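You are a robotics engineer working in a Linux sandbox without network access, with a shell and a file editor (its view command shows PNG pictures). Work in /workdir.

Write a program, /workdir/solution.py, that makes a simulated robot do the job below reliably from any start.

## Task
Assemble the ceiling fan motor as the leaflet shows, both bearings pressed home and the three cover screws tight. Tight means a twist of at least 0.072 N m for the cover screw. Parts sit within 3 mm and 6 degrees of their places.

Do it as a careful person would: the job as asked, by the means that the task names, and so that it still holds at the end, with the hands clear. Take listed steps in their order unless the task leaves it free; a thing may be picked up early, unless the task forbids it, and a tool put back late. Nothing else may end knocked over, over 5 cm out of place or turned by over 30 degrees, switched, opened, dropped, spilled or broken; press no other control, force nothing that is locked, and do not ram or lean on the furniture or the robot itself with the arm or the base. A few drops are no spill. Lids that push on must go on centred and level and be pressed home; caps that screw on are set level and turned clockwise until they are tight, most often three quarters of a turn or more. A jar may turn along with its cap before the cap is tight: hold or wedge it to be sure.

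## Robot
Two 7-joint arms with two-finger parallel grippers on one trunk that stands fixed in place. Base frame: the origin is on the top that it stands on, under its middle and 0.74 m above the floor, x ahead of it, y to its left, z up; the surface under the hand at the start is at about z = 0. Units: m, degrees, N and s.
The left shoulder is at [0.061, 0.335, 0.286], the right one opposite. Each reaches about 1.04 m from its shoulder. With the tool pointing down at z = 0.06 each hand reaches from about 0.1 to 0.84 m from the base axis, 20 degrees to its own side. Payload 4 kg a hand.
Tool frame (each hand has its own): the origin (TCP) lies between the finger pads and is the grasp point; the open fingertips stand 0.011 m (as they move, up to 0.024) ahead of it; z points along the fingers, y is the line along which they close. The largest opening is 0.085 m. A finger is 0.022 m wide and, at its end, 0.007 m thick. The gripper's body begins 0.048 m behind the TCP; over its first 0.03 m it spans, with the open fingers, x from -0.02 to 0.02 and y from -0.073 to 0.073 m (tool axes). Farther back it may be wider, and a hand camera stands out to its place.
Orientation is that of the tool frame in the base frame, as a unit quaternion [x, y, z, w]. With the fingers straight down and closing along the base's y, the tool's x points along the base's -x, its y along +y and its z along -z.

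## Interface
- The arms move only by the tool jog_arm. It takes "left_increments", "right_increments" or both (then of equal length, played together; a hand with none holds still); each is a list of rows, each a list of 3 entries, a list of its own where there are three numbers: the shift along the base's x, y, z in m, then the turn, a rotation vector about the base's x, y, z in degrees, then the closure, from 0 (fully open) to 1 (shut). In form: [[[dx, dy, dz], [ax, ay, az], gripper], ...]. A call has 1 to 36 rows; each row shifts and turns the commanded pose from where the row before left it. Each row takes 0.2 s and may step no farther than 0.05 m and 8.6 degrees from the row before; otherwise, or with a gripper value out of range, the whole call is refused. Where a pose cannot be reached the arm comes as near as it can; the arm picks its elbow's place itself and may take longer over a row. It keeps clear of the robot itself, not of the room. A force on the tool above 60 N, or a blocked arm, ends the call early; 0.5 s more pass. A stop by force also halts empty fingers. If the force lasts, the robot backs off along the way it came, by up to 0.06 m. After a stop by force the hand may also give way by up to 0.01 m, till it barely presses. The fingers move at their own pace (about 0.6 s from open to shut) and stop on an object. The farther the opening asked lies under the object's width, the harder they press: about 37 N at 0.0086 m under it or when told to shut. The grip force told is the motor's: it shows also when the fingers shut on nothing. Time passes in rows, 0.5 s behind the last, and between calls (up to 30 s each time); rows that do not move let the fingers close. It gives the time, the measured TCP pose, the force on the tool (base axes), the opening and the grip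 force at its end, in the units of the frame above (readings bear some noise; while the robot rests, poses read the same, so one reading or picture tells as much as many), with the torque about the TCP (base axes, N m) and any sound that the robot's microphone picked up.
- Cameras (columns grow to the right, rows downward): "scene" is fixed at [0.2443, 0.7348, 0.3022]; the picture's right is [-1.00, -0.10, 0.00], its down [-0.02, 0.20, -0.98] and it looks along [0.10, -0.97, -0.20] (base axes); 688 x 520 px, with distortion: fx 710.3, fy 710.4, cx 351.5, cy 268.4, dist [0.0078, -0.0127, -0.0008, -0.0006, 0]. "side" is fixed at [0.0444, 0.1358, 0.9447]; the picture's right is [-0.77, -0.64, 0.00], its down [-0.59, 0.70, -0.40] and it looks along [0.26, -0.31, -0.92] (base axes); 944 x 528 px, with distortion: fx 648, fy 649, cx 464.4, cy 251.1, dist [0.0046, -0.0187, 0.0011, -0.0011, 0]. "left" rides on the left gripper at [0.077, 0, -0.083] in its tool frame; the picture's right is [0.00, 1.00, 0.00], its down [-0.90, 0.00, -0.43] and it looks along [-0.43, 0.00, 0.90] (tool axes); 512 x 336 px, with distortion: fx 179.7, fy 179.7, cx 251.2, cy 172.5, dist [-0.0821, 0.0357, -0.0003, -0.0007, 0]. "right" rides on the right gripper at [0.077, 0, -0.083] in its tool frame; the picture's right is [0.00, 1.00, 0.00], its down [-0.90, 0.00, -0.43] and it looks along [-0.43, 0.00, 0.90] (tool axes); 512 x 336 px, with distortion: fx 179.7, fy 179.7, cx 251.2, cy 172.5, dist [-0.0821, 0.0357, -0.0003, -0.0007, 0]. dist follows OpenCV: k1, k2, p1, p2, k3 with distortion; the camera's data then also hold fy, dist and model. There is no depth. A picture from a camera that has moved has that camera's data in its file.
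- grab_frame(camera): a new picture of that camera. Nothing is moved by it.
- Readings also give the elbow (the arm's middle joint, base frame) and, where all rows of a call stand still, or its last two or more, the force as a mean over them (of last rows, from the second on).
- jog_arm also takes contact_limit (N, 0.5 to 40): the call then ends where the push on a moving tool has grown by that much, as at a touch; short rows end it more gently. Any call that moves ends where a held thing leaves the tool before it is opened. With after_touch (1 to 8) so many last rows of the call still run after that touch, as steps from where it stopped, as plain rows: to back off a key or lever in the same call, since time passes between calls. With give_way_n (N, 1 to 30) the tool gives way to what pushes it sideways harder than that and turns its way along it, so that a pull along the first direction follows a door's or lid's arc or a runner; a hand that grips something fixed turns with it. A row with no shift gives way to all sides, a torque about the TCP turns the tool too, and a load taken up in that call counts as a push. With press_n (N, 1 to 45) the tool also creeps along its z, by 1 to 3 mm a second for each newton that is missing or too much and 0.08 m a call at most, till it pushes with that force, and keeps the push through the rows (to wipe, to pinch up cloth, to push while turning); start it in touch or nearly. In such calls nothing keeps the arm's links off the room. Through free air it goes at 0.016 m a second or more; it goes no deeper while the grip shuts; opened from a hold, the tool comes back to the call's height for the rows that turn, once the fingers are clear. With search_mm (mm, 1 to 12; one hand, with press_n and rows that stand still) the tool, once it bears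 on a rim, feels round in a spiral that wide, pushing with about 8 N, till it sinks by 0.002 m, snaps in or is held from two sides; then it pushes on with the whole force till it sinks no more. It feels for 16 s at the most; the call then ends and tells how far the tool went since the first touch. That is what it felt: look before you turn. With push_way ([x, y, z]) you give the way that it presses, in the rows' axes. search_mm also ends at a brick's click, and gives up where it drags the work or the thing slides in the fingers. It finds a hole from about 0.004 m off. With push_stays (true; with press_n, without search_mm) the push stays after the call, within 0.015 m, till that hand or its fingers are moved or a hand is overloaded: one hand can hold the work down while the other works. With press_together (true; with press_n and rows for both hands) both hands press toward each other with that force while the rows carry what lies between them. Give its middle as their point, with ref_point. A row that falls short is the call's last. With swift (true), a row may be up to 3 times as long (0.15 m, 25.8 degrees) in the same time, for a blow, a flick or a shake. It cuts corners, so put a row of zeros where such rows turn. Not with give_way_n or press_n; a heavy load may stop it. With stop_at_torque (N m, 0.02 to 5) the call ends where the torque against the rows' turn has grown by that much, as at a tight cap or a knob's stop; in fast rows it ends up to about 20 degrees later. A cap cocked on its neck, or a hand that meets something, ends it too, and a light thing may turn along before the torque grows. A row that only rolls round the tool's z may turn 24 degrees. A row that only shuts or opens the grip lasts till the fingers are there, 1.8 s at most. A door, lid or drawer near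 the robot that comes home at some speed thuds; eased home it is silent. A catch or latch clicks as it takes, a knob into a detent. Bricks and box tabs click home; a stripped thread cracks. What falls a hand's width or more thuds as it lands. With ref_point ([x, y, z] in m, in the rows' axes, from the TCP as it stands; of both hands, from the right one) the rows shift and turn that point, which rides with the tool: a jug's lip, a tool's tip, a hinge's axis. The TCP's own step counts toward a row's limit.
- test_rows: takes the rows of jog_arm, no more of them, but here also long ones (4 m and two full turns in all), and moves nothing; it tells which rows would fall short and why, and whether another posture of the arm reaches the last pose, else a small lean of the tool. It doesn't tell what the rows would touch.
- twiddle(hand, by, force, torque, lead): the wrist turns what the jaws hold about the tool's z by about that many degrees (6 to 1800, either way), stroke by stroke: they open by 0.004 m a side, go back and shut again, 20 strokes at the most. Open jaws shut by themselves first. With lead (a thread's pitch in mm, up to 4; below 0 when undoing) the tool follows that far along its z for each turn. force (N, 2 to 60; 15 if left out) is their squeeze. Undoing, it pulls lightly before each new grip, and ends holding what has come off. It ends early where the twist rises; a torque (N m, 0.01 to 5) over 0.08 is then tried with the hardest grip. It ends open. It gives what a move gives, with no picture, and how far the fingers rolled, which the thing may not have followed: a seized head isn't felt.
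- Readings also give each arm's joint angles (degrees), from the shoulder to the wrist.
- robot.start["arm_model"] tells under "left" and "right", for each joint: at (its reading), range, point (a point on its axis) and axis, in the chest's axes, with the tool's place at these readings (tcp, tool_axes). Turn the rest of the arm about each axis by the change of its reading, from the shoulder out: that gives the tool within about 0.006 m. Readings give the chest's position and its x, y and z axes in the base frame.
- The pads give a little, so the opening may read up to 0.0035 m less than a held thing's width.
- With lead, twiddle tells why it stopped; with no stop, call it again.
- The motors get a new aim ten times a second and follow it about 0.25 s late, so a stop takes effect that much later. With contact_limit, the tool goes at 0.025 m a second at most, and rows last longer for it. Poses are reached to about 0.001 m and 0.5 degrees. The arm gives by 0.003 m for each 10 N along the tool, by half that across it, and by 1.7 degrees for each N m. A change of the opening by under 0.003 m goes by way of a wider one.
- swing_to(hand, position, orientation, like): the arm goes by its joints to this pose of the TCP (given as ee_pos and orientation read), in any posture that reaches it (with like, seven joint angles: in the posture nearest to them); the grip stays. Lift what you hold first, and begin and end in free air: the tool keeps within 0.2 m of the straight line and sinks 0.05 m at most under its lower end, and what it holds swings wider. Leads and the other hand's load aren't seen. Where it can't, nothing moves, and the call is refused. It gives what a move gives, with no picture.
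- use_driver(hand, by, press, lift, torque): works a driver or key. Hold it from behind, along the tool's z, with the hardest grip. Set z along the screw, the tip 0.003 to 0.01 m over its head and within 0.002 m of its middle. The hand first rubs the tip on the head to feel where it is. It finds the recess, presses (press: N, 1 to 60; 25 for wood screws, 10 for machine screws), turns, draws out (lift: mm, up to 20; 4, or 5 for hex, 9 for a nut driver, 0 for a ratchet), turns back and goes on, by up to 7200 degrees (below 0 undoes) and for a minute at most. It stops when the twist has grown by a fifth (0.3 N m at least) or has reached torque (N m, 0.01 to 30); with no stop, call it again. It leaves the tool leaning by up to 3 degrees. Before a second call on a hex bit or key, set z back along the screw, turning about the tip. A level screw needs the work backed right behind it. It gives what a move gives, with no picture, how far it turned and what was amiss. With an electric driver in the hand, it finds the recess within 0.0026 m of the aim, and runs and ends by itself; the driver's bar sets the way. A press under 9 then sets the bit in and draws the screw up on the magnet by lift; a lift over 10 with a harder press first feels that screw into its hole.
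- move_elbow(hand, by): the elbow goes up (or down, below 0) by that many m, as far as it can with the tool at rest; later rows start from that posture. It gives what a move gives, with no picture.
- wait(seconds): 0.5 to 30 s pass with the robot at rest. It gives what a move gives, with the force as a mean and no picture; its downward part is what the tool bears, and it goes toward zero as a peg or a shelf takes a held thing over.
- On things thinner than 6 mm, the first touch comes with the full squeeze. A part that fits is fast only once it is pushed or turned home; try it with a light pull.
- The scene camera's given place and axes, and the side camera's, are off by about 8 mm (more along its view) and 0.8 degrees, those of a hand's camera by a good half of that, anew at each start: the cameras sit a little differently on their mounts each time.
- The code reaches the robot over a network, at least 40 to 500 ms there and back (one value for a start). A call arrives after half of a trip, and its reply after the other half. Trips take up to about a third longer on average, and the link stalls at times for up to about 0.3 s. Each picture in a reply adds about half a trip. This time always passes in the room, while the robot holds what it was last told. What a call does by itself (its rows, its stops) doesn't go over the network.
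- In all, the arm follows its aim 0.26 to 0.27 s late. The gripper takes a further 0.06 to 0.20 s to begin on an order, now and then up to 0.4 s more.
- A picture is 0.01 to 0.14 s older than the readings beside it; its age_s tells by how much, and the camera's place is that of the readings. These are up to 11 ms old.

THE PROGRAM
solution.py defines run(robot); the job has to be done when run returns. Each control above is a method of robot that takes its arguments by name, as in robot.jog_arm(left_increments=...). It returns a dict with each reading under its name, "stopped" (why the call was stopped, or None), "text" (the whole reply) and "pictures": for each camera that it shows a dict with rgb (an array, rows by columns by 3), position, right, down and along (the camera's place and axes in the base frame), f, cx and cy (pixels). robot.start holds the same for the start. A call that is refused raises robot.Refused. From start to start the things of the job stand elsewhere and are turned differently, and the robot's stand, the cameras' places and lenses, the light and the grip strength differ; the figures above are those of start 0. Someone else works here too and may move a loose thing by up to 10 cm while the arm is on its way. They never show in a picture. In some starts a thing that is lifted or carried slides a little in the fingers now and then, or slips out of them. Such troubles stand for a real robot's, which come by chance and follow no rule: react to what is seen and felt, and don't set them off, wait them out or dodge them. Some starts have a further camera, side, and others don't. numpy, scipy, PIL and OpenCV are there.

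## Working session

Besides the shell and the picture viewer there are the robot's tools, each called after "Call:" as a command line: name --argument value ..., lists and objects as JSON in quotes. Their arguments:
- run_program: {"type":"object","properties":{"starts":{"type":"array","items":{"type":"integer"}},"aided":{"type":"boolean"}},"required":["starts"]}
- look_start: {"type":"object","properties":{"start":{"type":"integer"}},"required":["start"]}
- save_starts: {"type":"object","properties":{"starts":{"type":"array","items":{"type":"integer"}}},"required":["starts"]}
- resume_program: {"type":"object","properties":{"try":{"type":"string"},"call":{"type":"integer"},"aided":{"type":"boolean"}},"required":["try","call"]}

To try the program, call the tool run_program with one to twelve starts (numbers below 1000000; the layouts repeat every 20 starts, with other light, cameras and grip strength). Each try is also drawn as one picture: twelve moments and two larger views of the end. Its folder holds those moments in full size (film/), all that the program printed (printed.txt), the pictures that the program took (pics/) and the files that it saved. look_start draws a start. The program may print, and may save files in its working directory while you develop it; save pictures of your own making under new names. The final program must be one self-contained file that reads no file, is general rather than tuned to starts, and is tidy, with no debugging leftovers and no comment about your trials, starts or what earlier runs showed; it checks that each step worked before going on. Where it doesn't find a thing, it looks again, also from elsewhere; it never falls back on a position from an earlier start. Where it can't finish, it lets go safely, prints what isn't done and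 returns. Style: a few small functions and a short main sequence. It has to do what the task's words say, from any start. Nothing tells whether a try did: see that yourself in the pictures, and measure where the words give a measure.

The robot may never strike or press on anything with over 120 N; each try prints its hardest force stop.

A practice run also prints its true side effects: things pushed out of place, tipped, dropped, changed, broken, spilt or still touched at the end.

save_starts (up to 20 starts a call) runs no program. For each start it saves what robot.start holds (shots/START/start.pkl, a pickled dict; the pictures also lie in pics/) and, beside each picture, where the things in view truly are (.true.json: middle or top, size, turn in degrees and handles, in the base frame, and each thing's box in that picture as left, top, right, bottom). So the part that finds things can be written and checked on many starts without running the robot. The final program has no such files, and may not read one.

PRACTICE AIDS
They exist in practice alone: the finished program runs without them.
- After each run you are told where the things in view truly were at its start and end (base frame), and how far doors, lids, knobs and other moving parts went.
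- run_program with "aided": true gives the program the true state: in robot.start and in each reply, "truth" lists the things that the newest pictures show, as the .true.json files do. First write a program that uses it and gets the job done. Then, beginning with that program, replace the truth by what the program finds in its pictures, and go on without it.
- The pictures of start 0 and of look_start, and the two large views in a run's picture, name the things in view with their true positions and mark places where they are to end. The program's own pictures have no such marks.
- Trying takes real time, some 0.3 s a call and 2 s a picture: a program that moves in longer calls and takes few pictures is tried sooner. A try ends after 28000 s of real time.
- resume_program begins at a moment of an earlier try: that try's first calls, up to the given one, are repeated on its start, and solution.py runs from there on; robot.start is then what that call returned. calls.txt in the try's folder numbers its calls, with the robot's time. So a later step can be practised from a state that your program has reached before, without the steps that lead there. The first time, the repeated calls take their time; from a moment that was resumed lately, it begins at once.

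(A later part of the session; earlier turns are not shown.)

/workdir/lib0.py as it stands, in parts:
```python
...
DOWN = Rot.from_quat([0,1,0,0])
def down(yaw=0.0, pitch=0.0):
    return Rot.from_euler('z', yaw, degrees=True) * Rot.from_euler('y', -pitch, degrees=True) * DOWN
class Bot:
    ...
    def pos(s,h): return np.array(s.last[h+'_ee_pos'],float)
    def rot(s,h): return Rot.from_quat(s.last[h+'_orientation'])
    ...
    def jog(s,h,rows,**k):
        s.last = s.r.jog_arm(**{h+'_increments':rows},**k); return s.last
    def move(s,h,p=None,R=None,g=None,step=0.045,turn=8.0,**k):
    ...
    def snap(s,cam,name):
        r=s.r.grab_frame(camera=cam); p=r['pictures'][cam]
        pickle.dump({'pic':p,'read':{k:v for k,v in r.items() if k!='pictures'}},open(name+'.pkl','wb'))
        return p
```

View /workdir/v/a.png

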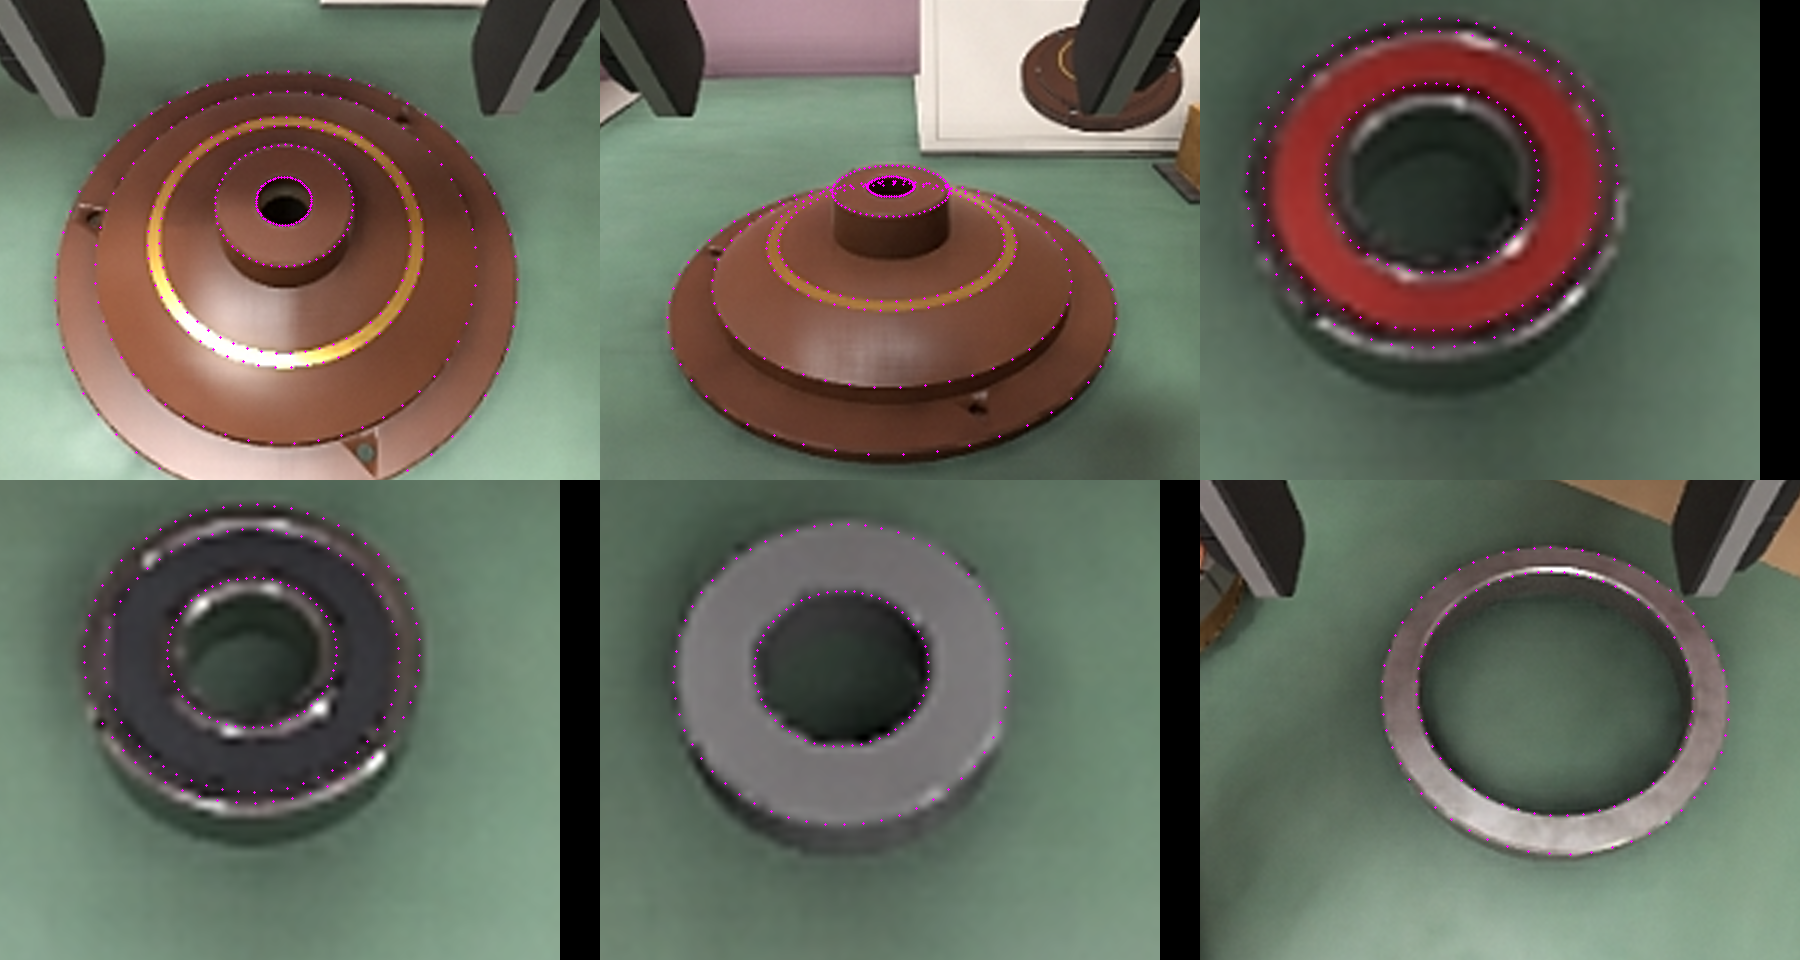

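```bash
cd /workdir; cat lib0.py > solution.py; cat >> solution.py <<'E'
def st(b,h,tag=''):
    r=b.last; print(tag,r['t'],r[h+'_ee_pos'],np.round((b.rot(h)*DOWN.inv()).as_rotvec(degrees=True),1),'F',r[h+'_contact_force'],'T',r[h+'_ft_torque'],'w',r[h+'_grip_width'],r[h+'_grip_force'],r['stopped'],[ (k,v) for k,v in r.items() if not k.startswith(('left','right','chest')) and k not in('t','text','pictures','stopped','truth')])
def run(robot):
    b=Bot(robot); h='right'
    b.move('left',[0.40,0.35,0.33])
    b.move(h,[0.33,-0.21,0.2]); st(b,h)
    b.move(h,[0.31,-0.215,0.12],g=1); st(b,h)
    for d in [(0.0005,0,0)]*4+[(-0.0005,0,0)]*4+[(0,0.0005,0)]*4+[(0,-0.0005,0)]*4+[(0,0,0.0005)]*3+[(0,0,-0.0005)]*3+[(0,0,0)]*2:
        b.jog(h,[[list(d),[0,0,0],1]]); st(b,h,str(d))
    for g in (1,0.85,0.62,0.5,0.3,0.0):
        b.move(h,[0.29,-0.0,0.12] if 0 else None,g=g)
        if g==1:
            b.move(h,[0.25,-0.06,0.12],down(0)); 
        b.move(h,[0.23,-0.06,0.035],down(0),g=g); st(b,h,'g%.2f'%g)
        b.move(h,[0.23,-0.06,0.0],contact_limit=3,step=0.002); st(b,h,'  touch')
        b.last=robot.wait(seconds=0.5); st(b,h,'  wait')
        b.move(h,[0.23,-0.06,0.035])
    b.move(h,[0.23,-0.06,0.08],g=1)
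    for xy in ([0.36,-0.08],[0.36,-0.08+0.019],[0.36,-0.08+0.034],[0.36,-0.08+0.074]):
        b.move(h,xy+[0.08]);b.move(h,xy+[0.07]); 
        b.move(h,xy+[0.02],contact_limit=3,step=0.002); st(b,h,'touch')
        b.last=robot.wait(seconds=0.5); st(b,h,'  wait')
        b.move(h,xy+[0.08])
    print(b.last['text']); print(b.last['truth'])
E
```

```text
(no output)
```

Call:
run_program --starts '[0]' --aided true

```text
start 0: the program ran to its end; ended at 102 s after 79 calls; force stops 0; side effects: none; picture: runs/004_start0/film.png
truly, at the start (base frame, m): rotor ring middle [0.251, -0.306, 0.009], turned 102.0 degrees; wound stator middle [0.43, -0.264, 0.061], turned -81.0 degrees; upper motor cover middle [0.415, 0.145, 0.021], turned -70.0 degrees; grey dust seal middle [0.231, -0.133, 0.005], turned 180.0 degrees; small black bearing middle [0.201, 0.006, 0.005], turned 68.0 degrees; large red bearing middle [0.187, 0.086, 0.006], turned 75.0 degrees; cover screw middle [0.505, -0.035, 0.041], turned -90.0 degrees; cover screw middle [0.505, -0.065, 0.041], turned -90.0 degrees; cover screw middle [0.505, -0.095, 0.041], turned -90.0 degrees; yellow screwdriver middle [0.505, -0.128, 0.083], turned -90.0 degrees; stator block middle [0.43, -0.264, 0.008], turned -81.0 degrees; ceiling fan motor leaflet middle [0.637, -0.08, 0.133], turned -90.0 degrees; lower motor cover middle [0.36, -0.08, 0.018], turned -90.0 degrees; yellow sleeve middle [0.32, 0.31, 0.03], turned -90.0 degrees; black sleeve middle [0.32, 0.35, 0.03], turned -90.0 degrees; shielded bearing middle [0.44, 0.4, 0.005], turned -90.0 degrees
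truly, at the end (base frame, m): rotor ring middle [0.251, -0.306, 0.009], turned 102.0 degrees; wound stator middle [0.43, -0.264, 0.061], turned -81.0 degrees; upper motor cover middle [0.415, 0.145, 0.021], turned -70.0 degrees; grey dust seal middle [0.231, -0.133, 0.005], turned 180.0 degrees; small black bearing middle [0.139, -0.001, 0.005], turned 70.0 degrees; large red bearing middle [0.187, 0.086, 0.006], turned 75.0 degrees; cover screw middle [0.505, -0.035, 0.041], turned -90.0 degrees; cover screw middle [0.505, -0.065, 0.041], turned -90.0 degrees; cover screw middle [0.505, -0.095, 0.041], turned -90.0 degrees; lower motor cover middle [0.36, -0.08, 0.018], turned -90.0 degrees; yellow screwdriver middle [0.505, -0.128, 0.083], turned -90.0 degrees; ceiling fan motor leaflet middle [0.637, -0.08, 0.133], turned -90.0 degrees; stator block middle [0.43, -0.264, 0.008], turned -81.0 degrees; black sleeve middle [0.32, 0.35, 0.03], turned -90.0 degrees; yellow sleeve middle [0.32, 0.31, 0.03], turned -90.0 degrees; red sleeve middle [0.32, 0.39, 0.03], turned -90.0 degrees
44]
right joints allow a turn about the tool's z of: [360.0, -100.0]
chest position: [0.0001, 0.0001, 0.2861]
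chest axes: [[1.0, 0.0, 0.0], [0.0, 1.0, 0.0], [0.0, 0.0, 1.0]]
[{'name': 'rotor ring', 'centre': [0.251, -0.306, 0.009], 'size': [0.128, 0.128, 0.018], 'yaw': 102.0, 'tilt': 0, 'foot_top_z': [0.0, 0.018]}, {'name': 'wound stator', 'centre': [0.43, -0.264, 0.061], 'size': [0.1, 0.1, 0.115], 'yaw': -81.0, 'tilt': 0, 'foot_top_z': [0.004, 0.119]}, {'name': 'upper motor cover', 'centre': [0.415, 0.145, 0.021], 'size': [0.165, 0.168, 0.042], 'yaw': -70.0, 'tilt': 0, 'foot_top_z': [0.0, 0.042]}, {'name': 'grey dust seal', 'centre': [0.231, -0.133, 0.005], 'size': [0.032, 0.032, 0.01], 'yaw': 180.0, 'tilt': 0, 'foot_top_z': [0.0, 0.01]}, {'name': 'small black bearing', 'centre': [0.139, -0.001, 0.005], 'size': [0.032, 0.032, 0.01], 'yaw': 70.0, 'tilt': 0, 'foot_top_z': [0.0, 0.01]}, {'name': 'large red bearing', 'centre': [0.187, 0.086, 0.006], 'size': [0.035, 0.035, 0.011], 'yaw': 75.0, 'tilt': 0, 'foot_top_z': [0.0, 0.011]}, {'name': 'cover screw', 'centre': [0.505, -0.035, 0.041], 'size': [0.009, 0.009, 0.016], 'yaw': -90.0, 'tilt': 0, 'foot_top_z': [0.033, 0.049]}, {'name': 'cover screw', 'centre': [0.505, -0.065, 0.041], 'size': [0.009, 0.009, 0.016], 'yaw': -90.0, 'tilt': 0, 'foot_top_z': [0.033, 0.049]}, {'name': 'cover screw', 'centre': [0.505, -0.095, 0.041], 'size': [0.009, 0.009, 0.016], 'yaw': -90.0, 'tilt': 0, 'foot_top_z': [0.033, 0.049]}, {'name': 'lower motor cover', 'centre': [0.36, -0.08, 0.018], 'size': [0.165, 0.168, 0.036], 'yaw': -90.0, 'tilt': 0, 'foot_top_z': [0.0, 0.036]}, {'name': 'yellow screwdriver', 'centre': [0.505, -0.128, 0.083], 'size': [0.026, 0.026, 0.157], 'yaw': -90.0, 'tilt': 2, 'foot_top_z': [0.004, 0.161]}, {'name': 'ceiling fan motor leaflet', 'centre': [0.637, -0.08, 0.133], 'size': [0.42, 0.193, 0.265], 'yaw': -90.0, 'tilt': 0, 'foot_top_z':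 [0.0, 0.265]}, {'name': 'stator block', 'centre': [0.43, -0.264, 0.008], 'size': [0.08, 0.08, 0.016], 'yaw': -81.0, 'tilt': 0, 'foot_top_z': [0.0, 0.016]}, {'name': 'black sleeve', 'centre': [0.32, 0.35, 0.03], 'size': [0.007, 0.007, 0.032], 'yaw': -90.0, 'tilt': 0, 'foot_top_z': [0.014, 0.046]}, {'name': 'yellow sleeve', 'centre': [0.32, 0.31, 0.03], 'size': [0.007, 0.007, 0.032], 'yaw': -90.0, 'tilt': 0, 'foot_top_z': [0.014, 0.046]}, {'name': 'red sleeve', 'centre': [0.32, 0.39, 0.03], 'size': [0.007, 0.007, 0.032], 'yaw': -90.0, 'tilt': 0, 'foot_top_z': [0.014, 0.046]}]
```

```bash
cd /workdir; cut -c1-170 $(ls -d runs/* | tail -1)/printed.txt | head -52
```

```text
 5.1 [0.3292, -0.2094, 0.1997] [ 0.   0.  -0.1] F [-1.2, 0.5, -0.1] T [-0.02, -0.01, 0.0] w 0.0853 0.1 None []
 6.7 [0.3098, -0.2162, 0.1212] [ 0.1  0.  -0.2] F [-0.3, -0.1, 0.2] T [0.0, -0.01, -0.01] w 0.0 27.6 None []
(0.0005, 0, 0) 8.3 [0.3098, -0.2162, 0.1211] [ 0.2  0.  -0.3] F [0.1, -0.2, -0.8] T [0.0, -0.01, -0.05] w 0.0 27.5 None []
(0.0005, 0, 0) 9.1 [0.3111, -0.216, 0.1212] [ 0.1  0.  -0.2] F [0.4, 0.7, -0.5] T [0.02, -0.03, -0.01] w 0.0 27.5 None []
(0.0005, 0, 0) 9.9 [0.3119, -0.216, 0.1212] [ 0.1  0.  -0.2] F [0.1, 0.7, -0.5] T [-0.02, 0.03, -0.03] w 0.0 27.7 None []
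(0.0005, 0, 0) 10.8 [0.3118, -0.216, 0.1212] [ 0.1  0.  -0.3] F [0.1, -0.5, 0.4] T [-0.01, 0.0, 0.01] w 0.0 28.3 None []
(-0.0005, 0, 0) 11.7 [0.3118, -0.216, 0.1212] [ 0.1  0.  -0.3] F [-0.6, -0.1, -0.8] T [0.02, 0.01, -0.01] w 0.0 27.9 None []
(-0.0005, 0, 0) 12.5 [0.3108, -0.2149, 0.1212] [ 0.1  0.  -0.3] F [0.4, 0.5, 0.0] T [0.0, 0.01, 0.01] w 0.0 27.7 None []
(-0.0005, 0, 0) 13.3 [0.3109, -0.215, 0.1212] [ 0.1  0.  -0.3] F [-0.6, -0.3, -0.4] T [0.04, -0.01, -0.03] w 0.0 28.0 None []
(-0.0005, 0, 0) 14.1 [0.3108, -0.215, 0.1212] [ 0.1  0.  -0.3] F [-0.4, -0.2, -0.3] T [0.0, 0.02, -0.02] w 0.0 28.2 None []
(0, 0.0005, 0) 14.9 [0.3109, -0.215, 0.1212] [ 0.1  0.  -0.3] F [-0.3, 0.5, -0.1] T [0.0, -0.04, 0.01] w 0.0 27.4 None []
(0, 0.0005, 0) 15.8 [0.3108, -0.215, 0.1212] [ 0.1  0.  -0.3] F [-0.2, 0.0, -0.5] T [0.02, 0.01, 0.0] w 0.0 28.2 None []
(0, 0.0005, 0) 16.6 [0.3107, -0.214, 0.1213] [ 0.1  0.  -0.3] F [0.2, -0.1, 0.8] T [0.0, -0.01, 0.01] w 0.0 27.9 None []
(0, 0.0005, 0) 17.4 [0.3106, -0.2141, 0.1213] [ 0.1  0.  -0.3] F [-0.1, 0.2, 0.3] T [-0.02, 0.01, 0.0] w 0.0 27.8 None []
(0, -0.0005, 0) 18.2 [0.3107, -0.2141, 0.1213] [ 0.1  0.  -0.3] F [-0.4, -0.2, 0.3] T [0.01, -0.04, -0.04] w 0.0 28.1 None []
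(0, -0.0005, 0) 19.1 [0.3109, -0.2151, 0.1211] [ 0.2  0.  -0.2] F [0.2, -0.1, -0.5] T [0.0, -0.01, 0.0] w 0.0 27.4 None []
(0, -0.0005, 0) 19.9 [0.3108, -0.215, 0.121] [ 0.1  0.  -0.3] F [0.4, -0.3, 0.7] T [0.0, 0.0, 0.0] w 0.0 28.0 None []
(0, -0.0005, 0) 20.7 [0.3106, -0.2151, 0.1202] [ 0.2  0.  -0.2] F [-0.8, -0.1, 0.6] T [0.0, -0.01, 0.0] w 0.0 27.7 None []
(0, 0, 0.0005) 21.5 [0.3108, -0.2158, 0.1207] [ 0.2  0.  -0.3] F [0.1, -1.1, -0.9] T [-0.03, 0.04, -0.01] w 0.0 26.8 None []
(0, 0, 0.0005) 22.4 [0.3104, -0.2157, 0.1218] [ 0.2  0.  -0.3] F [-0.4, 0.3, -1.5] T [0.0, 0.01, -0.02] w 0.0 28.3 None []
(0, 0, 0.0005) 23.2 [0.3102, -0.2156, 0.1228] [ 0.1  0.  -0.2] F [-0.8, -0.3, -1.0] T [0.02, -0.01, 0.02] w 0.0 28.4 None []
(0, 0, -0.0005) 24.0 [0.3101, -0.2157, 0.1216] [ 0.2  0.  -0.3] F [0.3, 0.4, -1.2] T [0.03, 0.0, 0.02] w 0.0 27.7 None []
(0, 0, -0.0005) 24.8 [0.3101, -0.2157, 0.1217] [ 0.1  0.  -0.3] F [0.6, -0.9, -0.4] T [0.0, 0.01, 0.01] w 0.0 28.0 None []
(0, 0, -0.0005) 25.6 [0.3101, -0.2157, 0.1208] [ 0.2  0.  -0.2] F [0.3, 0.2, -0.2] T [-0.03, -0.01, -0.04] w 0.0 28.0 None []
(0, 0, 0) 26.5 [0.3102, -0.2157, 0.1209] [ 0.1  0.  -0.3] F [-0.1, 1.1, -0.4] T [0.0, -0.01, -0.06] w 0.0 27.7 None []
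(0, 0, 0) 27.3 [0.3101, -0.2157, 0.1209] [ 0.1  0.  -0.3] F [-1.1, 0.5, -0.2] T [-0.02, 0.01, -0.02] w 0.0 27.6 None []
g1.00 30.9 [0.2313, -0.061, 0.0347] [0.3 0.  0.3] F [0.3, -0.4, 0.3] T [-0.03, -0.01, 0.05] w 0.0 27.4 None []
  touch 33.1 [0.2284, -0.061, 0.0238] [0.3 0.  0.3] F [-0.8, -0.1, 1.2] T [-0.01, 0.0, 0.0] w 0.0 27.8 stopped in row 8 (right hand): the force on the tool changed by as 
  wait 34.2 [0.2284, -0.0611, 0.0238] [0.3 0.  0.3] F [0.3, 0.5, 0.1] T [0.0, 0.0, -0.03] w 0.0 27.5 None []
g0.85 36.8 [0.2301, -0.0602, 0.0345] [-0.2 -0.1 -0.2] F [0.1, -0.4, -0.6] T [-0.02, 0.01, -0.02] w 0.0127 0.2 None []
  touch 38.9 [0.2297, -0.0593, 0.0243] [-0.2 -0.1 -0.2] F [0.7, -0.2, 1.1] T [0.04, 0.0, -0.02] w 0.0127 0.1 stopped in row 7 (right hand): the force on the tool changed 
  wait 39.9 [0.2297, -0.0593, 0.0243] [-0.2 -0.1 -0.2] F [0.8, 0.3, 0.6] T [-0.05, 0.03, -0.02] w 0.0127 0.0 None []
g0.62 42.6 [0.2304, -0.0603, 0.036] [-0.1 -0.1 -0.3] F [-0.9, -0.2, -0.2] T [0.03, -0.02, 0.0] w 0.0319 0.0 None []
  touch 45.0 [0.2301, -0.0594, 0.0236] [ 0.3  0.  -0.2] F [0.2, -0.8, 0.3] T [0.03, 0.01, -0.01] w 0.0319 0.0 stopped in row 9 (right hand): the force on the tool changed
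  wait 46.1 [0.231, -0.0603, 0.0237] [ 0.3  0.  -0.2] F [-0.8, 0.4, -0.7] T [-0.01, 0.0, 0.0] w 0.0319 0.0 None []
g0.50 48.8 [0.2294, -0.0598, 0.035] [-0.2 -0.1  0.3] F [0.5, -0.6, -0.1] T [0.0, 0.02, 0.0] w 0.0428 0.1 None []
  touch 51.1 [0.2289, -0.0597, 0.0223] [-0.1 -0.1  0.3] F [-0.8, 0.8, 0.7] T [-0.02, 0.04, 0.0] w 0.0428 0.0 stopped in row 9 (right hand): the force on the tool changed 
  wait 52.2 [0.2289, -0.0596, 0.0223] [-0.1 -0.1  0.3] F [-0.1, 0.6, 0.2] T [0.02, 0.02, 0.02] w 0.0428 0.0 None []
g0.30 54.9 [0.229, -0.0592, 0.0352] [-0.2  0.3  0.2] F [-0.5, 0.2, -0.6] T [0.0, 0.03, 0.0] w 0.0602 0.1 None []
  touch 57.5 [0.2307, -0.0607, 0.0189] [-0.1  0.3  0.3] F [0.5, 0.0, 1.0] T [0.01, 0.01, -0.02] w 0.0602 0.0 stopped in row 10 (right hand): the force on the tool changed
  wait 58.6 [0.2307, -0.0606, 0.0188] [-0.1  0.3  0.2] F [-0.8, 0.3, 1.0] T [0.02, -0.01, -0.01] w 0.0602 0.1 None []
g0.00 61.5 [0.23, -0.06, 0.0355] [-0.1 -0.2 -0.3] F [0.0, 0.1, 0.8] T [-0.04, -0.01, 0.0] w 0.0848 0.0 None []
  touch 64.9 [0.2314, -0.0601, 0.0109] [ 0.  -0.1 -0.3] F [-0.2, 0.4, 1.8] T [0.03, 0.01, -0.06] w 0.0856 0.3 stopped in row 14 (right hand): the force on the tool change
  wait 66.0 [0.2303, -0.0592, 0.0112] [-0.1 -0.2 -0.3] F [-0.6, 0.7, 0.6] T [0.01, 0.01, 0.02] w 0.0847 0.0 None []
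touch 76.5 [0.3605, -0.0806, 0.0318] [ 0.2  0.  -0.2] F [-1.1, 0.1, 1.3] T [0.0, -0.01, -0.03] w 0.0 25.6 stopped in row 21 (right hand): the force on the tool changed by
  wait 77.6 [0.3606, -0.0806, 0.0318] [ 0.2  0.  -0.2] F [0.1, 0.0, 0.2] T [0.0, 0.02, 0.02] w 0.0 26.1 None []
touch 84.7 [0.3599, -0.0612, 0.0376] [ 0.2  0.  -0.3] F [0.0, -0.2, 0.5] T [-0.01, 0.01, 0.02] w 0.0 26.4 stopped in row 18 (right hand): the force on the tool changed by
  wait 85.8 [0.36, -0.0612, 0.0376] [ 0.2  0.  -0.2] F [0.3, 0.3, 0.2] T [-0.03, 0.02, -0.02] w 0.0 26.2 None []
touch 93.5 [0.3613, -0.0439, 0.0279] [ 0.2  0.  -0.2] F [-0.2, -0.7, 0.3] T [0.0, 0.03, -0.01] w 0.0 27.1 stopped in row 22 (right hand): the force on the tool changed by
  wait 94.7 [0.3614, -0.0439, 0.0279] [ 0.2  0.  -0.2] F [-0.3, 0.1, 1.0] T [0.04, 0.04, 0.02] w 0.0 26.4 None []
touch 99.6 [0.3614, -0.0056, 0.0599] [ 0.2  0.  -0.3] F [-0.4, 0.9, 1.2] T [0.04, 0.0, -0.02] w 0.0 27.1 stopped in row 8 (right hand): the force on the tool changed by a
  wait 100.7 [0.3613, -0.0056, 0.0599] [ 0.2  0.  -0.2] F [0.6, 0.3, 0.5] T [0.02, -0.01, 0.02] w 0.0 26.7 None []
```

```bash
cd /workdir; cat >> lib0.py <<'E'
def st(b,h,tag=''):
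    r=b.last; print(tag,r['t'],r[h+'_ee_pos'],np.round((b.rot(h)*DOWN.inv()).as_rotvec(degrees=True),1),'F',r[h+'_contact_force'],'T',r[h+'_ft_torque'],'w',r[h+'_grip_width'],r[h+'_grip_force'],r['stopped'],[ (k,v) for k,v in r.items() if not k.startswith(('left','right','chest')) and k not in('t','text','pictures','stopped','truth')])
def tru(b,name,show=True):
    t=[t for t in b.last['truth'] if name in t['name']]
    if show: print('   TRUE',[(x['name'],x['centre'],x['yaw'],x['tilt'],x['foot_top_z']) for x in t])
    return t
def tip(w): return float(np.interp(w,[0,0.013,0.032,0.043,0.06,0.085],[0.0239,0.0243,0.0237,0.0223,0.0189,0.011]))
def G(w): return 1-w/0.085
def settle(b,h,p,R=None,tol=0.0005,n=6,**k):
    b.move(h,p,R,**k)
    for i in range(n):
        e=np.array(p)-b.pos(h)
        if np.linalg.norm(e)<tol: break
        b.move(h,b.pos(h)+0.8*e)
def still(b,h,n=3,g=None,**k):
    if g is not None: b.grip[h]=g
    return b.jog(h,[[[0,0,0],[0,0,0],b.grip[h]]]*n,**k)
def up(b,h,dz,**k): return b.move(h,b.pos(h)+[0,0,dz],**k)
E
cat lib0.py > solution.py; cat >> solution.py <<'E'
def run(robot):
    b=Bot(robot); h='right'; C=np.array([0.36,-0.08])
    b.move('left',[0.40,0.35,0.33])
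    p=tru(b,'small black')[0]['centre']
    b.move(h,[p[0],p[1],0.15],down(0),g=G(0.055))
    b.snap(h,'a0');p=tru(b,'small black')[0]['centre']
    b.move(h,[p[0],p[1],0.06],down(0)); b.snap(h,'a1');p=tru(b,'small black')[0]['centre']
    settle(b,h,[p[0],p[1],0.005+tip(0.032)],down(0)); st(b,h,'at')
    still(b,h,4,g=1); st(b,h,'grip'); b.snap(h,'a2')
    up(b,h,0.06); st(b,h,'lift'); b.snap(h,'a3'); tru(b,'small black')
    b.move(h,[*C,0.09]); settle(b,h,[*C,0.047]); st(b,h,'over'); b.snap(h,'a4'); tru(b,'small black')
    b.move(h,[*C,0.035],contact_limit=4,step=0.002); st(b,h,'touch'); tru(b,'small black')
    still(b,h,3,press_n=25,search_mm=3); st(b,h,'search'); print(b.last['text']); b.snap(h,'a5'); tru(b,'small black')
    still(b,h,3,g=G(0.045)); up(b,h,0.02); st(b,h,'released'); b.snap(h,'a6'); tru(b,'small black')
    still(b,h,3,g=G(0.016)); settle(b,h,[*C,0.05])
    b.move(h,[*C,0.035],contact_limit=4,step=0.002); st(b,h,'touch')
    for f in (10,20,30,44):
        still(b,h,8,press_n=f); st(b,h,'press%d'%f); tru(b,'small black')
    up(b,h,0.07); b.snap(h,'a7'); tru(b,'small black')
    # ring
    p=tru(b,'rotor ring')[0]['centre']
    b.move(h,[p[0]+0.0575,p[1],0.15],down(90),g=G(0.035)); b.snap(h,'b0')
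    p=tru(b,'rotor ring')[0]['centre']
    settle(b,h,[p[0]+0.0575,p[1],0.018-0.012+tip(0.013)],down(90)); st(b,h,'at')
    still(b,h,4,g=1); st(b,h,'grip'); b.snap(h,'b1')
    up(b,h,0.02,step=0.004); st(b,h,'lift'); b.snap(h,'b2'); tru(b,'rotor ring')
    b.last=robot.wait(seconds=2); st(b,h,'wait'); b.snap(h,'b3'); tru(b,'rotor ring')
E
```

```text
(no output)
```

Call:
run_program --starts '[0]' --aided true

```text
start 0: the program ran to its end; ended at 73 s after 47 calls; force stops 0; side effects: fm rotor is still touched; picture: runs/005_start0/film.png
truly, at the start (base frame, m): rotor ring middle [0.251, -0.306, 0.009], turned 102.0 degrees; wound stator middle [0.43, -0.264, 0.061], turned -81.0 degrees; upper motor cover middle [0.415, 0.145, 0.021], turned -70.0 degrees; grey dust seal middle [0.231, -0.133, 0.005], turned 180.0 degrees; small black bearing middle [0.201, 0.006, 0.005], turned 68.0 degrees; large red bearing middle [0.187, 0.086, 0.006], turned 75.0 degrees; cover screw middle [0.505, -0.035, 0.041], turned -90.0 degrees; cover screw middle [0.505, -0.065, 0.041], turned -90.0 degrees; cover screw middle [0.505, -0.095, 0.041], turned -90.0 degrees; yellow screwdriver middle [0.505, -0.128, 0.083], turned -90.0 degrees; stator block middle [0.43, -0.264, 0.008], turned -81.0 degrees; ceiling fan motor leaflet middle [0.637, -0.08, 0.133], turned -90.0 degrees; lower motor cover middle [0.36, -0.08, 0.018], turned -90.0 degrees; yellow sleeve middle [0.32, 0.31, 0.03], turned -90.0 degrees; black sleeve middle [0.32, 0.35, 0.03], turned -90.0 degrees; shielded bearing middle [0.44, 0.4, 0.005], turned -90.0 degrees
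truly, at the end (base frame, m): rotor ring middle [0.252, -0.307, 0.028], turned 102.0 degrees; wound stator middle [0.43, -0.264, 0.061], turned -81.0 degrees; upper motor cover middle [0.415, 0.145, 0.021], turned -70.0 degrees; grey dust seal middle [0.231, -0.133, 0.005], turned 180.0 degrees; small black bearing middle [0.36, -0.081, 0.013], turned 67.0 degrees; large red bearing middle [0.187, 0.086, 0.006], turned 75.0 degrees; cover screw middle [0.505, -0.035, 0.041], turned -90.0 degrees; cover screw middle [0.505, -0.065, 0.041], turned -90.0 degrees; cover screw middle [0.505, -0.095, 0.041], turned -90.0 degrees; stator block middle [0.43, -0.264, 0.008], turned -81.0 degrees; lower motor cover middle [0.36, -0.081, 0.018], turned -92.0 degrees; yellow screwdriver middle [0.505, -0.128, 0.083], turned -90.0 degrees; black sleeve middle [0.32, 0.35, 0.03], turned -90.0 degrees; yellow sleeve middle [0.32, 0.31, 0.03], turned -90.0 degrees; red sleeve middle [0.32, 0.39, 0.03], turned -90.0 degrees; blue sleeve middle [0.32, 0.43, 0.03], turned -90.0 degrees
.0001]
chest position: [0.0001, 0.0001, 0.2861]
chest axes: [[1.0, 0.0, 0.0001], [0.0, 1.0, 0.0], [-0.0001, 0.0, 1.0]]
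   TRUE [('small black bearing', [0.359, -0.082, 0.013], 69.0, 1, [0.008, 0.018])]
released 40.8 [0.3558, -0.0856, 0.0543] [-0.5  0.   0.7] F [0.4, 0.0, 0.4] T [0.04, 0.0, 0.01] w 0.0456 0.1 None []
   TRUE [('small black bearing', [0.359, -0.082, 0.013], 69.0, 0, [0.008, 0.018])]
touch 50.2 [0.36, -0.079, 0.0425] [-0.5  0.   0.6] F [-0.5, 0.3, 0.3] T [0.05, -0.03, -0.01] w 0.0159 0.2 stopped in row 6 (right hand): the force on the tool changed by as much as was asked; the commanded pose now lies on the row's line, as far along as the tool got [('heard', 'snap'), ('stopped in row 6 (right hand)', "the force on the tool changed by as much as was asked; the commanded pose now lies on the row's line, as far along as the tool got")]
press10 52.4 [0.3602, -0.0792, 0.0424] [-0.2 -0.1  0.7] F [-2.2, -0.8, 9.4] T [0.1, 0.1, 0.04] w 0.0159 0.0 None []
   TRUE [('small black bearing', [0.36, -0.081, 0.013], 68.0, 0, [0.008, 0.018])]
press20 54.6 [0.3602, -0.0788, 0.0423] [-0.3 -0.1  0.8] F [-3.5, -2.0, 18.8] T [0.05, 0.15, 0.03] w 0.016 1.6 None []
   TRUE [('small black bearing', [0.36, -0.081, 0.013], 68.0, 0, [0.008, 0.018])]
press30 56.9 [0.3604, -0.0785, 0.0423] [-0.5 -0.1  0.8] F [-4.8, -3.7, 29.5] T [-0.01, 0.17, 0.08] w 0.0168 3.5 None []
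   TRUE [('small black bearing', [0.36, -0.081, 0.013], 67.0, 0, [0.008, 0.018])]
press44 59.1 [0.3605, -0.0781, 0.0422] [-0.5 -0.2  0.9] F [-6.9, -4.2, 43.9] T [-0.18, 0.3, 0.03] w 0.0173 5.0 None []
   TRUE [('small black bearing', [0.36, -0.081, 0.013], 67.0, 0, [0.008, 0.018])]
   TRUE [('small black bearing', [0.36, -0.081, 0.013], 67.0, 0, [0.008, 0.018])]
   TRUE [('rotor ring', [0.251, -0.306, 0.009], 102.0, 0, [0.0, 0.018])]
   TRUE [('rotor ring', [0.251, -0.306, 0.009], 102.0, 0, [0.0, 0.018])]
at 66.7 [0.3088, -0.3059, 0.0301] [ 0.1  0.5 89.8] F [0.0, -0.8, -0.3] T [0.03, -0.02, 0.0] w 0.0359 0.1 None []
grip 68.5 [0.3087, -0.3059, 0.0301] [ 0.1  0.5 89.8] F [-0.7, -0.3, 1.1] T [0.03, 0.07, 0.1] w 0.0137 37.0 None []
lift 70.3 [0.3093, -0.3065, 0.0497] [-0.3  0.1 89.8] F [0.5, 0.7, -5.2] T [0.01, -0.29, -0.01] w 0.0137 36.5 None []
   TRUE [('rotor ring', [0.252, -0.307, 0.028], 102.0, 1, [0.018, 0.038])]
wait 73.0 [0.3092, -0.3065, 0.0497] [-0.3  0.1 89.8] F [0.1, 0.4, -5.6] T [-0.04, -0.28, -0.04] w 0.0137 36.5 None []
   TRUE [('rotor ring', [0.252, -0.307, 0.028], 102.0, 1, [0.018, 0.038])]
```

```bash
cd /workdir; cut -c1-400 $(ls -d runs/* | tail -1)/printed.txt | grep -v "^left\|^chest" | head -32
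```

```text
   TRUE [('small black bearing', [0.201, 0.006, 0.005], 68.0, 0, [0.0, 0.01])]
   TRUE [('small black bearing', [0.201, 0.006, 0.005], 68.0, 0, [0.0, 0.01])]
   TRUE [('small black bearing', [0.201, 0.006, 0.005], 68.0, 0, [0.0, 0.01])]
at 10.1 [0.2009, 0.0059, 0.0291] [-0.1  0.   0.3] F [0.0, -0.2, 0.1] T [0.03, -0.02, -0.02] w 0.0551 0.1 None []
grip 11.9 [0.201, 0.0059, 0.0291] [-0.1  0.   0.3] F [0.4, 0.8, 0.1] T [0.0, 0.01, 0.03] w 0.032 37.3 None []
lift 13.1 [0.2019, 0.0061, 0.0884] [0.  0.  0.3] F [0.3, -0.6, 0.3] T [0.02, 0.02, 0.0] w 0.032 37.0 None []
   TRUE [('small black bearing', [0.203, 0.006, 0.064], 68.0, 0, [0.059, 0.069])]
over 18.0 [0.3602, -0.0797, 0.0472] [-0.1  0.   0.3] F [0.3, -0.8, 0.4] T [-0.01, 0.01, -0.01] w 0.032 36.5 None []
   TRUE [('small black bearing', [0.361, -0.08, 0.023], 68.0, 0, [0.018, 0.028])]
touch 20.5 [0.3595, -0.0804, 0.0374] [-0.1  0.   0.3] F [0.5, -0.5, 0.6] T [0.01, -0.03, 0.01] w 0.0316 36.8 stopped in row 7 (right hand): the force on the tool changed by as much as was asked; the commanded pose now lies on the row's line, as far along as the tool got [('stopped in row 7 (right hand)', "the force on the tool changed by as much as was asked; the commanded pose now lies on the row
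   TRUE [('small black bearing', [0.36, -0.081, 0.013], 68.0, 0, [0.008, 0.018])]
search 37.9 [0.3588, -0.0821, 0.0375] [ 0.  -0.5  1.6] F [3.9, 2.7, 8.2] T [0.07, -0.08, -0.07] w 0.0316 36.7 None [('the right tool went since the first touch', [-0.0009, -0.0018, 0.0001])]
t: 37.9
right_ee_pos: [0.3588, -0.0821, 0.0375]
right_orientation: [-0.014, 1.0, 0.0, 0.004]
right_contact_force: [3.9, 2.7, 8.2]
right_mean force: [-0.61, 0.12, 7.64]
right_ft_torque: [0.07, -0.08, -0.07]
right_grip_width: 0.0316
right_grip_force: 36.7
right_joint angles: [7.1, 47.5, -49.2, 116.4, 55.7, 42.9, 89.8]
right_elbow: [0.3659, -0.302, 0.5723]
right joints allow a turn about the tool's z of: [360.0, -100.0]
the right tool went since the first touch: [-0.0009, -0.0018, 0.0001]
   TRUE [('small black bearing', [0.359, -0.082, 0.013], 69.0, 1, [0.008, 0.018])]
released 40.8 [0.3558, -0.0856, 0.0543] [-0.5  0.   0.7] F [0.4, 0.0, 0.4] T [0.04, 0.0, 0.01] w 0.0456 0.1 None []
   TRUE [('small black bearing', [0.359, -0.082, 0.013], 69.0, 0, [0.008, 0.018])]
touch 50.2 [0.36, -0.079, 0.0425] [-0.5  0.   0.6] F [-0.5, 0.3, 0.3] T [0.05, -0.03, -0.01] w 0.0159 0.2 stopped in row 6 (right hand): the force on the tool changed by as much as was asked; the commanded pose now lies on the row's line, as far along as the tool got [('heard', 'snap'), ('stopped in row 6 (right hand)', "the force on the tool changed by as much as was asked; the commanded pose now
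press10 52.4 [0.3602, -0.0792, 0.0424] [-0.2 -0.1  0.7] F [-2.2, -0.8, 9.4] T [0.1, 0.1, 0.04] w 0.0159 0.0 None []
   TRUE [('small black bearing', [0.36, -0.081, 0.013], 68.0, 0, [0.008, 0.018])]
press20 54.6 [0.3602, -0.0788, 0.0423] [-0.3 -0.1  0.8] F [-3.5, -2.0, 18.8] T [0.05, 0.15, 0.03] w 0.016 1.6 None []
   TRUE [('small black bearing', [0.36, -0.081, 0.013], 68.0, 0, [0.008, 0.018])]
```

```bash
cd /workdir; python3 - <<'E'
s=open('lib0.py').read()
s=s.replace("r['stopped'],[ (k,v) for k,v in r.items() if not k.startswith(('left','right','chest'))","(r['stopped'] or '')[:60],[ (k,v) for k,v in r.items() if not k.startswith(('left','right','chest','stopped'))")
open('lib0.py','w').write(s)
E
cat lib0.py > solution.py; cat >> solution.py <<'E'
def lower(b,h,z,lim=4,step=0.002,tag='touch'):
    p=b.pos(h); b.move(h,[p[0],p[1],z],contact_limit=lim,step=step); st(b,h,tag)
def pick(b,h,name,z,w,opening,yaw=0,off=(0,0)):
    p=tru(b,name)[0]['centre']
    b.move(h,[p[0]+off[0],p[1]+off[1],0.2],down(yaw),g=G(opening)); b.snap(h,name[:5]+'0');p=tru(b,name)[0]['centre']
    b.move(h,[p[0]+off[0],p[1]+off[1],z+tip(w)+0.03],down(yaw)); b.snap(h,name[:5]+'1');p=tru(b,name)[0]['centre']
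    settle(b,h,[p[0]+off[0],p[1]+off[1],z+tip(w)],down(yaw)); st(b,h,'at')
    still(b,h,4,g=1); st(b,h,'grip')
    up(b,h,0.03,step=0.006); st(b,h,'lift'); b.snap(h,name[:5]+'2'); tru(b,name)
def run(robot):
    b=Bot(robot); h='right'; C=np.array([0.36,-0.08])
    b.move('left',[0.40,0.35,0.33])
    pick(b,h,'small black',0.005,0.032,0.055); up(b,h,0.03)
    b.move(h,[*C,0.09]); settle(b,h,[*C,0.047]); st(b,h,'over')
    lower(b,h,0.033); tru(b,'small black')
    for f in (3,6,10,15):
        still(b,h,5,press_n=f); st(b,h,'press%d'%f); tru(b,'small black')
    still(b,h,3,g=G(0.045)); up(b,h,0.02); st(b,h,'released')
    still(b,h,3,g=G(0.016)); settle(b,h,[*C,0.05])
    lower(b,h,0.035,lim=2,step=0.0005)
    for f in (3,6,10,30):
        still(b,h,5,press_n=f); st(b,h,'press%d'%f)
    up(b,h,0.1); b.snap(h,'a7'); tru(b,'small black')
    pick(b,h,'rotor',0.011,0.013,0.035,90,(0.0575,0)); up(b,h,0.05)
    C=np.array(tru(b,'lower')[0]['centre'][:2])
    b.move(h,[C[0]+0.0575,C[1],0.11]); b.snap(h,'r3'); p=tru(b,'rotor')[0]['centre']
    settle(b,h,[*(b.pos(h)[:2]+C-p[:2]),0.08]); b.snap(h,'r4'); tru(b,'rotor')
    lower(b,h,0.055); b.snap(h,'r5'); tru(b,'rotor')
    still(b,h,3,g=G(0.03)); st(b,h,'rel'); up(b,h,0.03); b.snap(h,'r6'); tru(b,'rotor'); tru(b,'lower')
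    still(b,h,3,g=1); lower(b,h,0.06); still(b,h,5,press_n=15); st(b,h,'press');up(b,h,0.1);b.snap(h,'r7'); tru(b,'rotor'); tru(b,'lower')
    b.move(h,[0.36,-0.1,0.22])
    pick(b,h,'wound',0.085,0.015,0.045); up(b,h,0.05)
    C=np.array(tru(b,'lower')[0]['centre'][:2])
    b.move(h,[C[0],C[1],0.19]); b.snap(h,'s3'); p=tru(b,'wound')[0]['centre']
    settle(b,h,[*(b.pos(h)[:2]+C-p[:2]),0.145]); b.snap(h,'s4'); tru(b,'wound')
    lower(b,h,0.105); b.snap(h,'s5'); tru(b,'wound')
    still(b,h,5,press_n=10); st(b,h,'press'); tru(b,'wound')
    still(b,h,3,g=G(0.045)); st(b,h,'rel'); up(b,h,0.09); b.snap(h,'s6'); tru(b,'wound'); tru(b,'lower')
E
```

```text
(no output)
```

Call:
run_program --starts '[0]' --aided true

```text
start 0: the program ran to its end; ended at 119 s after 100 calls; force stops 0; side effects: none; picture: runs/006_start0/film.png
truly, at the start (base frame, m): rotor ring middle [0.251, -0.306, 0.009], turned 102.0 degrees; wound stator middle [0.43, -0.264, 0.061], turned -81.0 degrees; upper motor cover middle [0.415, 0.145, 0.021], turned -70.0 degrees; grey dust seal middle [0.231, -0.133, 0.005], turned 180.0 degrees; small black bearing middle [0.201, 0.006, 0.005], turned 68.0 degrees; large red bearing middle [0.187, 0.086, 0.006], turned 75.0 degrees; cover screw middle [0.505, -0.035, 0.041], turned -90.0 degrees; cover screw middle [0.505, -0.065, 0.041], turned -90.0 degrees; cover screw middle [0.505, -0.095, 0.041], turned -90.0 degrees; yellow screwdriver middle [0.505, -0.128, 0.083], turned -90.0 degrees; stator block middle [0.43, -0.264, 0.008], turned -81.0 degrees; ceiling fan motor leaflet middle [0.637, -0.08, 0.133], turned -90.0 degrees; lower motor cover middle [0.36, -0.08, 0.018], turned -90.0 degrees; yellow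 sleeve middle [0.32, 0.31, 0.03], turned -90.0 degrees; black sleeve middle [0.32, 0.35, 0.03], turned -90.0 degrees; shielded bearing middle [0.44, 0.4, 0.005], turned -90.0 degrees
truly, at the end (base frame, m): rotor ring middle [0.249, -0.308, 0.009], turned 103.0 degrees; wound stator middle [0.36, -0.08, 0.066], turned -81.0 degrees; upper motor cover middle [0.415, 0.145, 0.021], turned -70.0 degrees; grey dust seal middle [0.231, -0.133, 0.005], turned 180.0 degrees; small black bearing middle [0.36, -0.08, 0.013], turned 68.0 degrees; large red bearing middle [0.187, 0.086, 0.006], turned 75.0 degrees; cover screw middle [0.505, -0.035, 0.041], turned -90.0 degrees; cover screw middle [0.505, -0.065, 0.041], turned -90.0 degrees; cover screw middle [0.505, -0.095, 0.041], turned -90.0 degrees; yellow screwdriver middle [0.505, -0.128, 0.083], turned -90.0 degrees; lower motor cover middle [0.36, -0.08, 0.018], turned -90.0 degrees; stator block middle [0.429, -0.265, 0.008], turned -81.0 degrees; ceiling fan motor leaflet middle [0.637, -0.08, 0.133], turned -90.0 degrees; black sleeve middle [0.32, 0.35, 0.03], turned -90.0 degrees; yellow sleeve middle [0.32, 0.31, 0.03], turned -90.0 degrees; red sleeve middle [0.32, 0.39, 0.03], turned -90.0 degrees
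ng', [0.249, -0.308, 0.009], 103.0, 0, [0.0, 0.018])]
   TRUE [('rotor ring', [0.249, -0.308, 0.009], 103.0, 0, [0.0, 0.018])]
touch 79.5 [0.4605, 0.005, 0.0558] [-0.3 -0.1 88.7] F [0.4, 1.1, 0.1] T [0.01, -0.02, 0.0] w 0.0003 29.8  []
   TRUE [('rotor ring', [0.249, -0.308, 0.009], 103.0, 0, [0.0, 0.018])]
rel 81.2 [0.4605, 0.005, 0.056] [-0.3 -0.1 88.7] F [0.1, -0.4, 0.8] T [0.02, -0.01, 0.0] w 0.0298 0.1  []
   TRUE [('rotor ring', [0.249, -0.308, 0.009], 103.0, 0, [0.0, 0.018])]
   TRUE [('lower motor cover', [0.36, -0.08, 0.018], -90.0, 0, [0.0, 0.036])]
touch 87.5 [0.4613, 0.004, 0.0597] [-0.1 -0.1 88.7] F [0.4, -0.6, -0.3] T [-0.04, -0.01, 0.02] w 0.0001 29.3  []
press 89.1 [0.4611, 0.0036, 0.0295] [-0.1  0.  88.7] F [0.7, 0.1, 0.4] T [-0.02, 0.0, -0.03] w 0.0001 29.7  []
   TRUE [('rotor ring', [0.249, -0.308, 0.009], 103.0, 0, [0.0, 0.018])]
   TRUE [('lower motor cover', [0.36, -0.08, 0.018], -90.0, 0, [0.0, 0.036])]
   TRUE [('wound stator', [0.43, -0.264, 0.061], -81.0, 0, [0.004, 0.119])]
   TRUE [('wound stator', [0.43, -0.264, 0.061], -81.0, 0, [0.004, 0.119])]
   TRUE [('wound stator', [0.43, -0.264, 0.061], -81.0, 0, [0.004, 0.119])]
at 99.1 [0.4302, -0.2643, 0.1095] [-0.3  0.   0.3] F [-0.7, 0.2, 0.5] T [-0.04, 0.0, 0.05] w 0.0448 0.0  []
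grip 100.9 [0.4302, -0.2644, 0.1096] [-0.3  0.   0.3] F [0.6, 0.3, -0.1] T [0.01, 0.0, 0.0] w 0.015 36.3  []
lift 102.5 [0.4307, -0.2653, 0.1398] [-0.3 -0.1  0.3] F [-0.4, -0.4, -7.1] T [0.01, 0.0, -0.01] w 0.015 37.3  []
   TRUE [('wound stator', [0.43, -0.265, 0.092], -81.0, 0, [0.034, 0.149])]
   TRUE [('lower motor cover', [0.36, -0.08, 0.018], -90.0, 0, [0.0, 0.036])]
   TRUE [('wound stator', [0.359, -0.081, 0.143], -81.0, 0, [0.085, 0.2])]
   TRUE [('wound stator', [0.36, -0.08, 0.097], -81.0, 0, [0.04, 0.155])]
touch 113.6 [0.3606, -0.0799, 0.1146] [-0.2  0.   0.3] F [1.0, 0.4, -6.8] T [0.02, 0.01, 0.0] w 0.015 37.1 stopped in row 19 (right hand): the force on the tool change []
   TRUE [('wound stator', [0.36, -0.08, 0.066], -81.0, 0, [0.009, 0.124])]
press 115.4 [0.3607, -0.0794, 0.1145] [-0.5  0.   0.3] F [-0.5, -1.6, 2.9] T [-0.14, 0.06, 0.0] w 0.015 37.3  []
   TRUE [('wound stator', [0.36, -0.08, 0.066], -81.0, 0, [0.009, 0.124])]
rel 117.5 [0.3605, -0.0796, 0.1145] [-0.5  0.   0.3] F [0.3, -0.2, -0.5] T [-0.01, 0.01, 0.0] w 0.0451 0.0  []
   TRUE [('wound stator', [0.36, -0.08, 0.066], -81.0, 0, [0.009, 0.124])]
   TRUE [('lower motor cover', [0.36, -0.08, 0.018], -90.0, 0, [0.0, 0.036])]
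```

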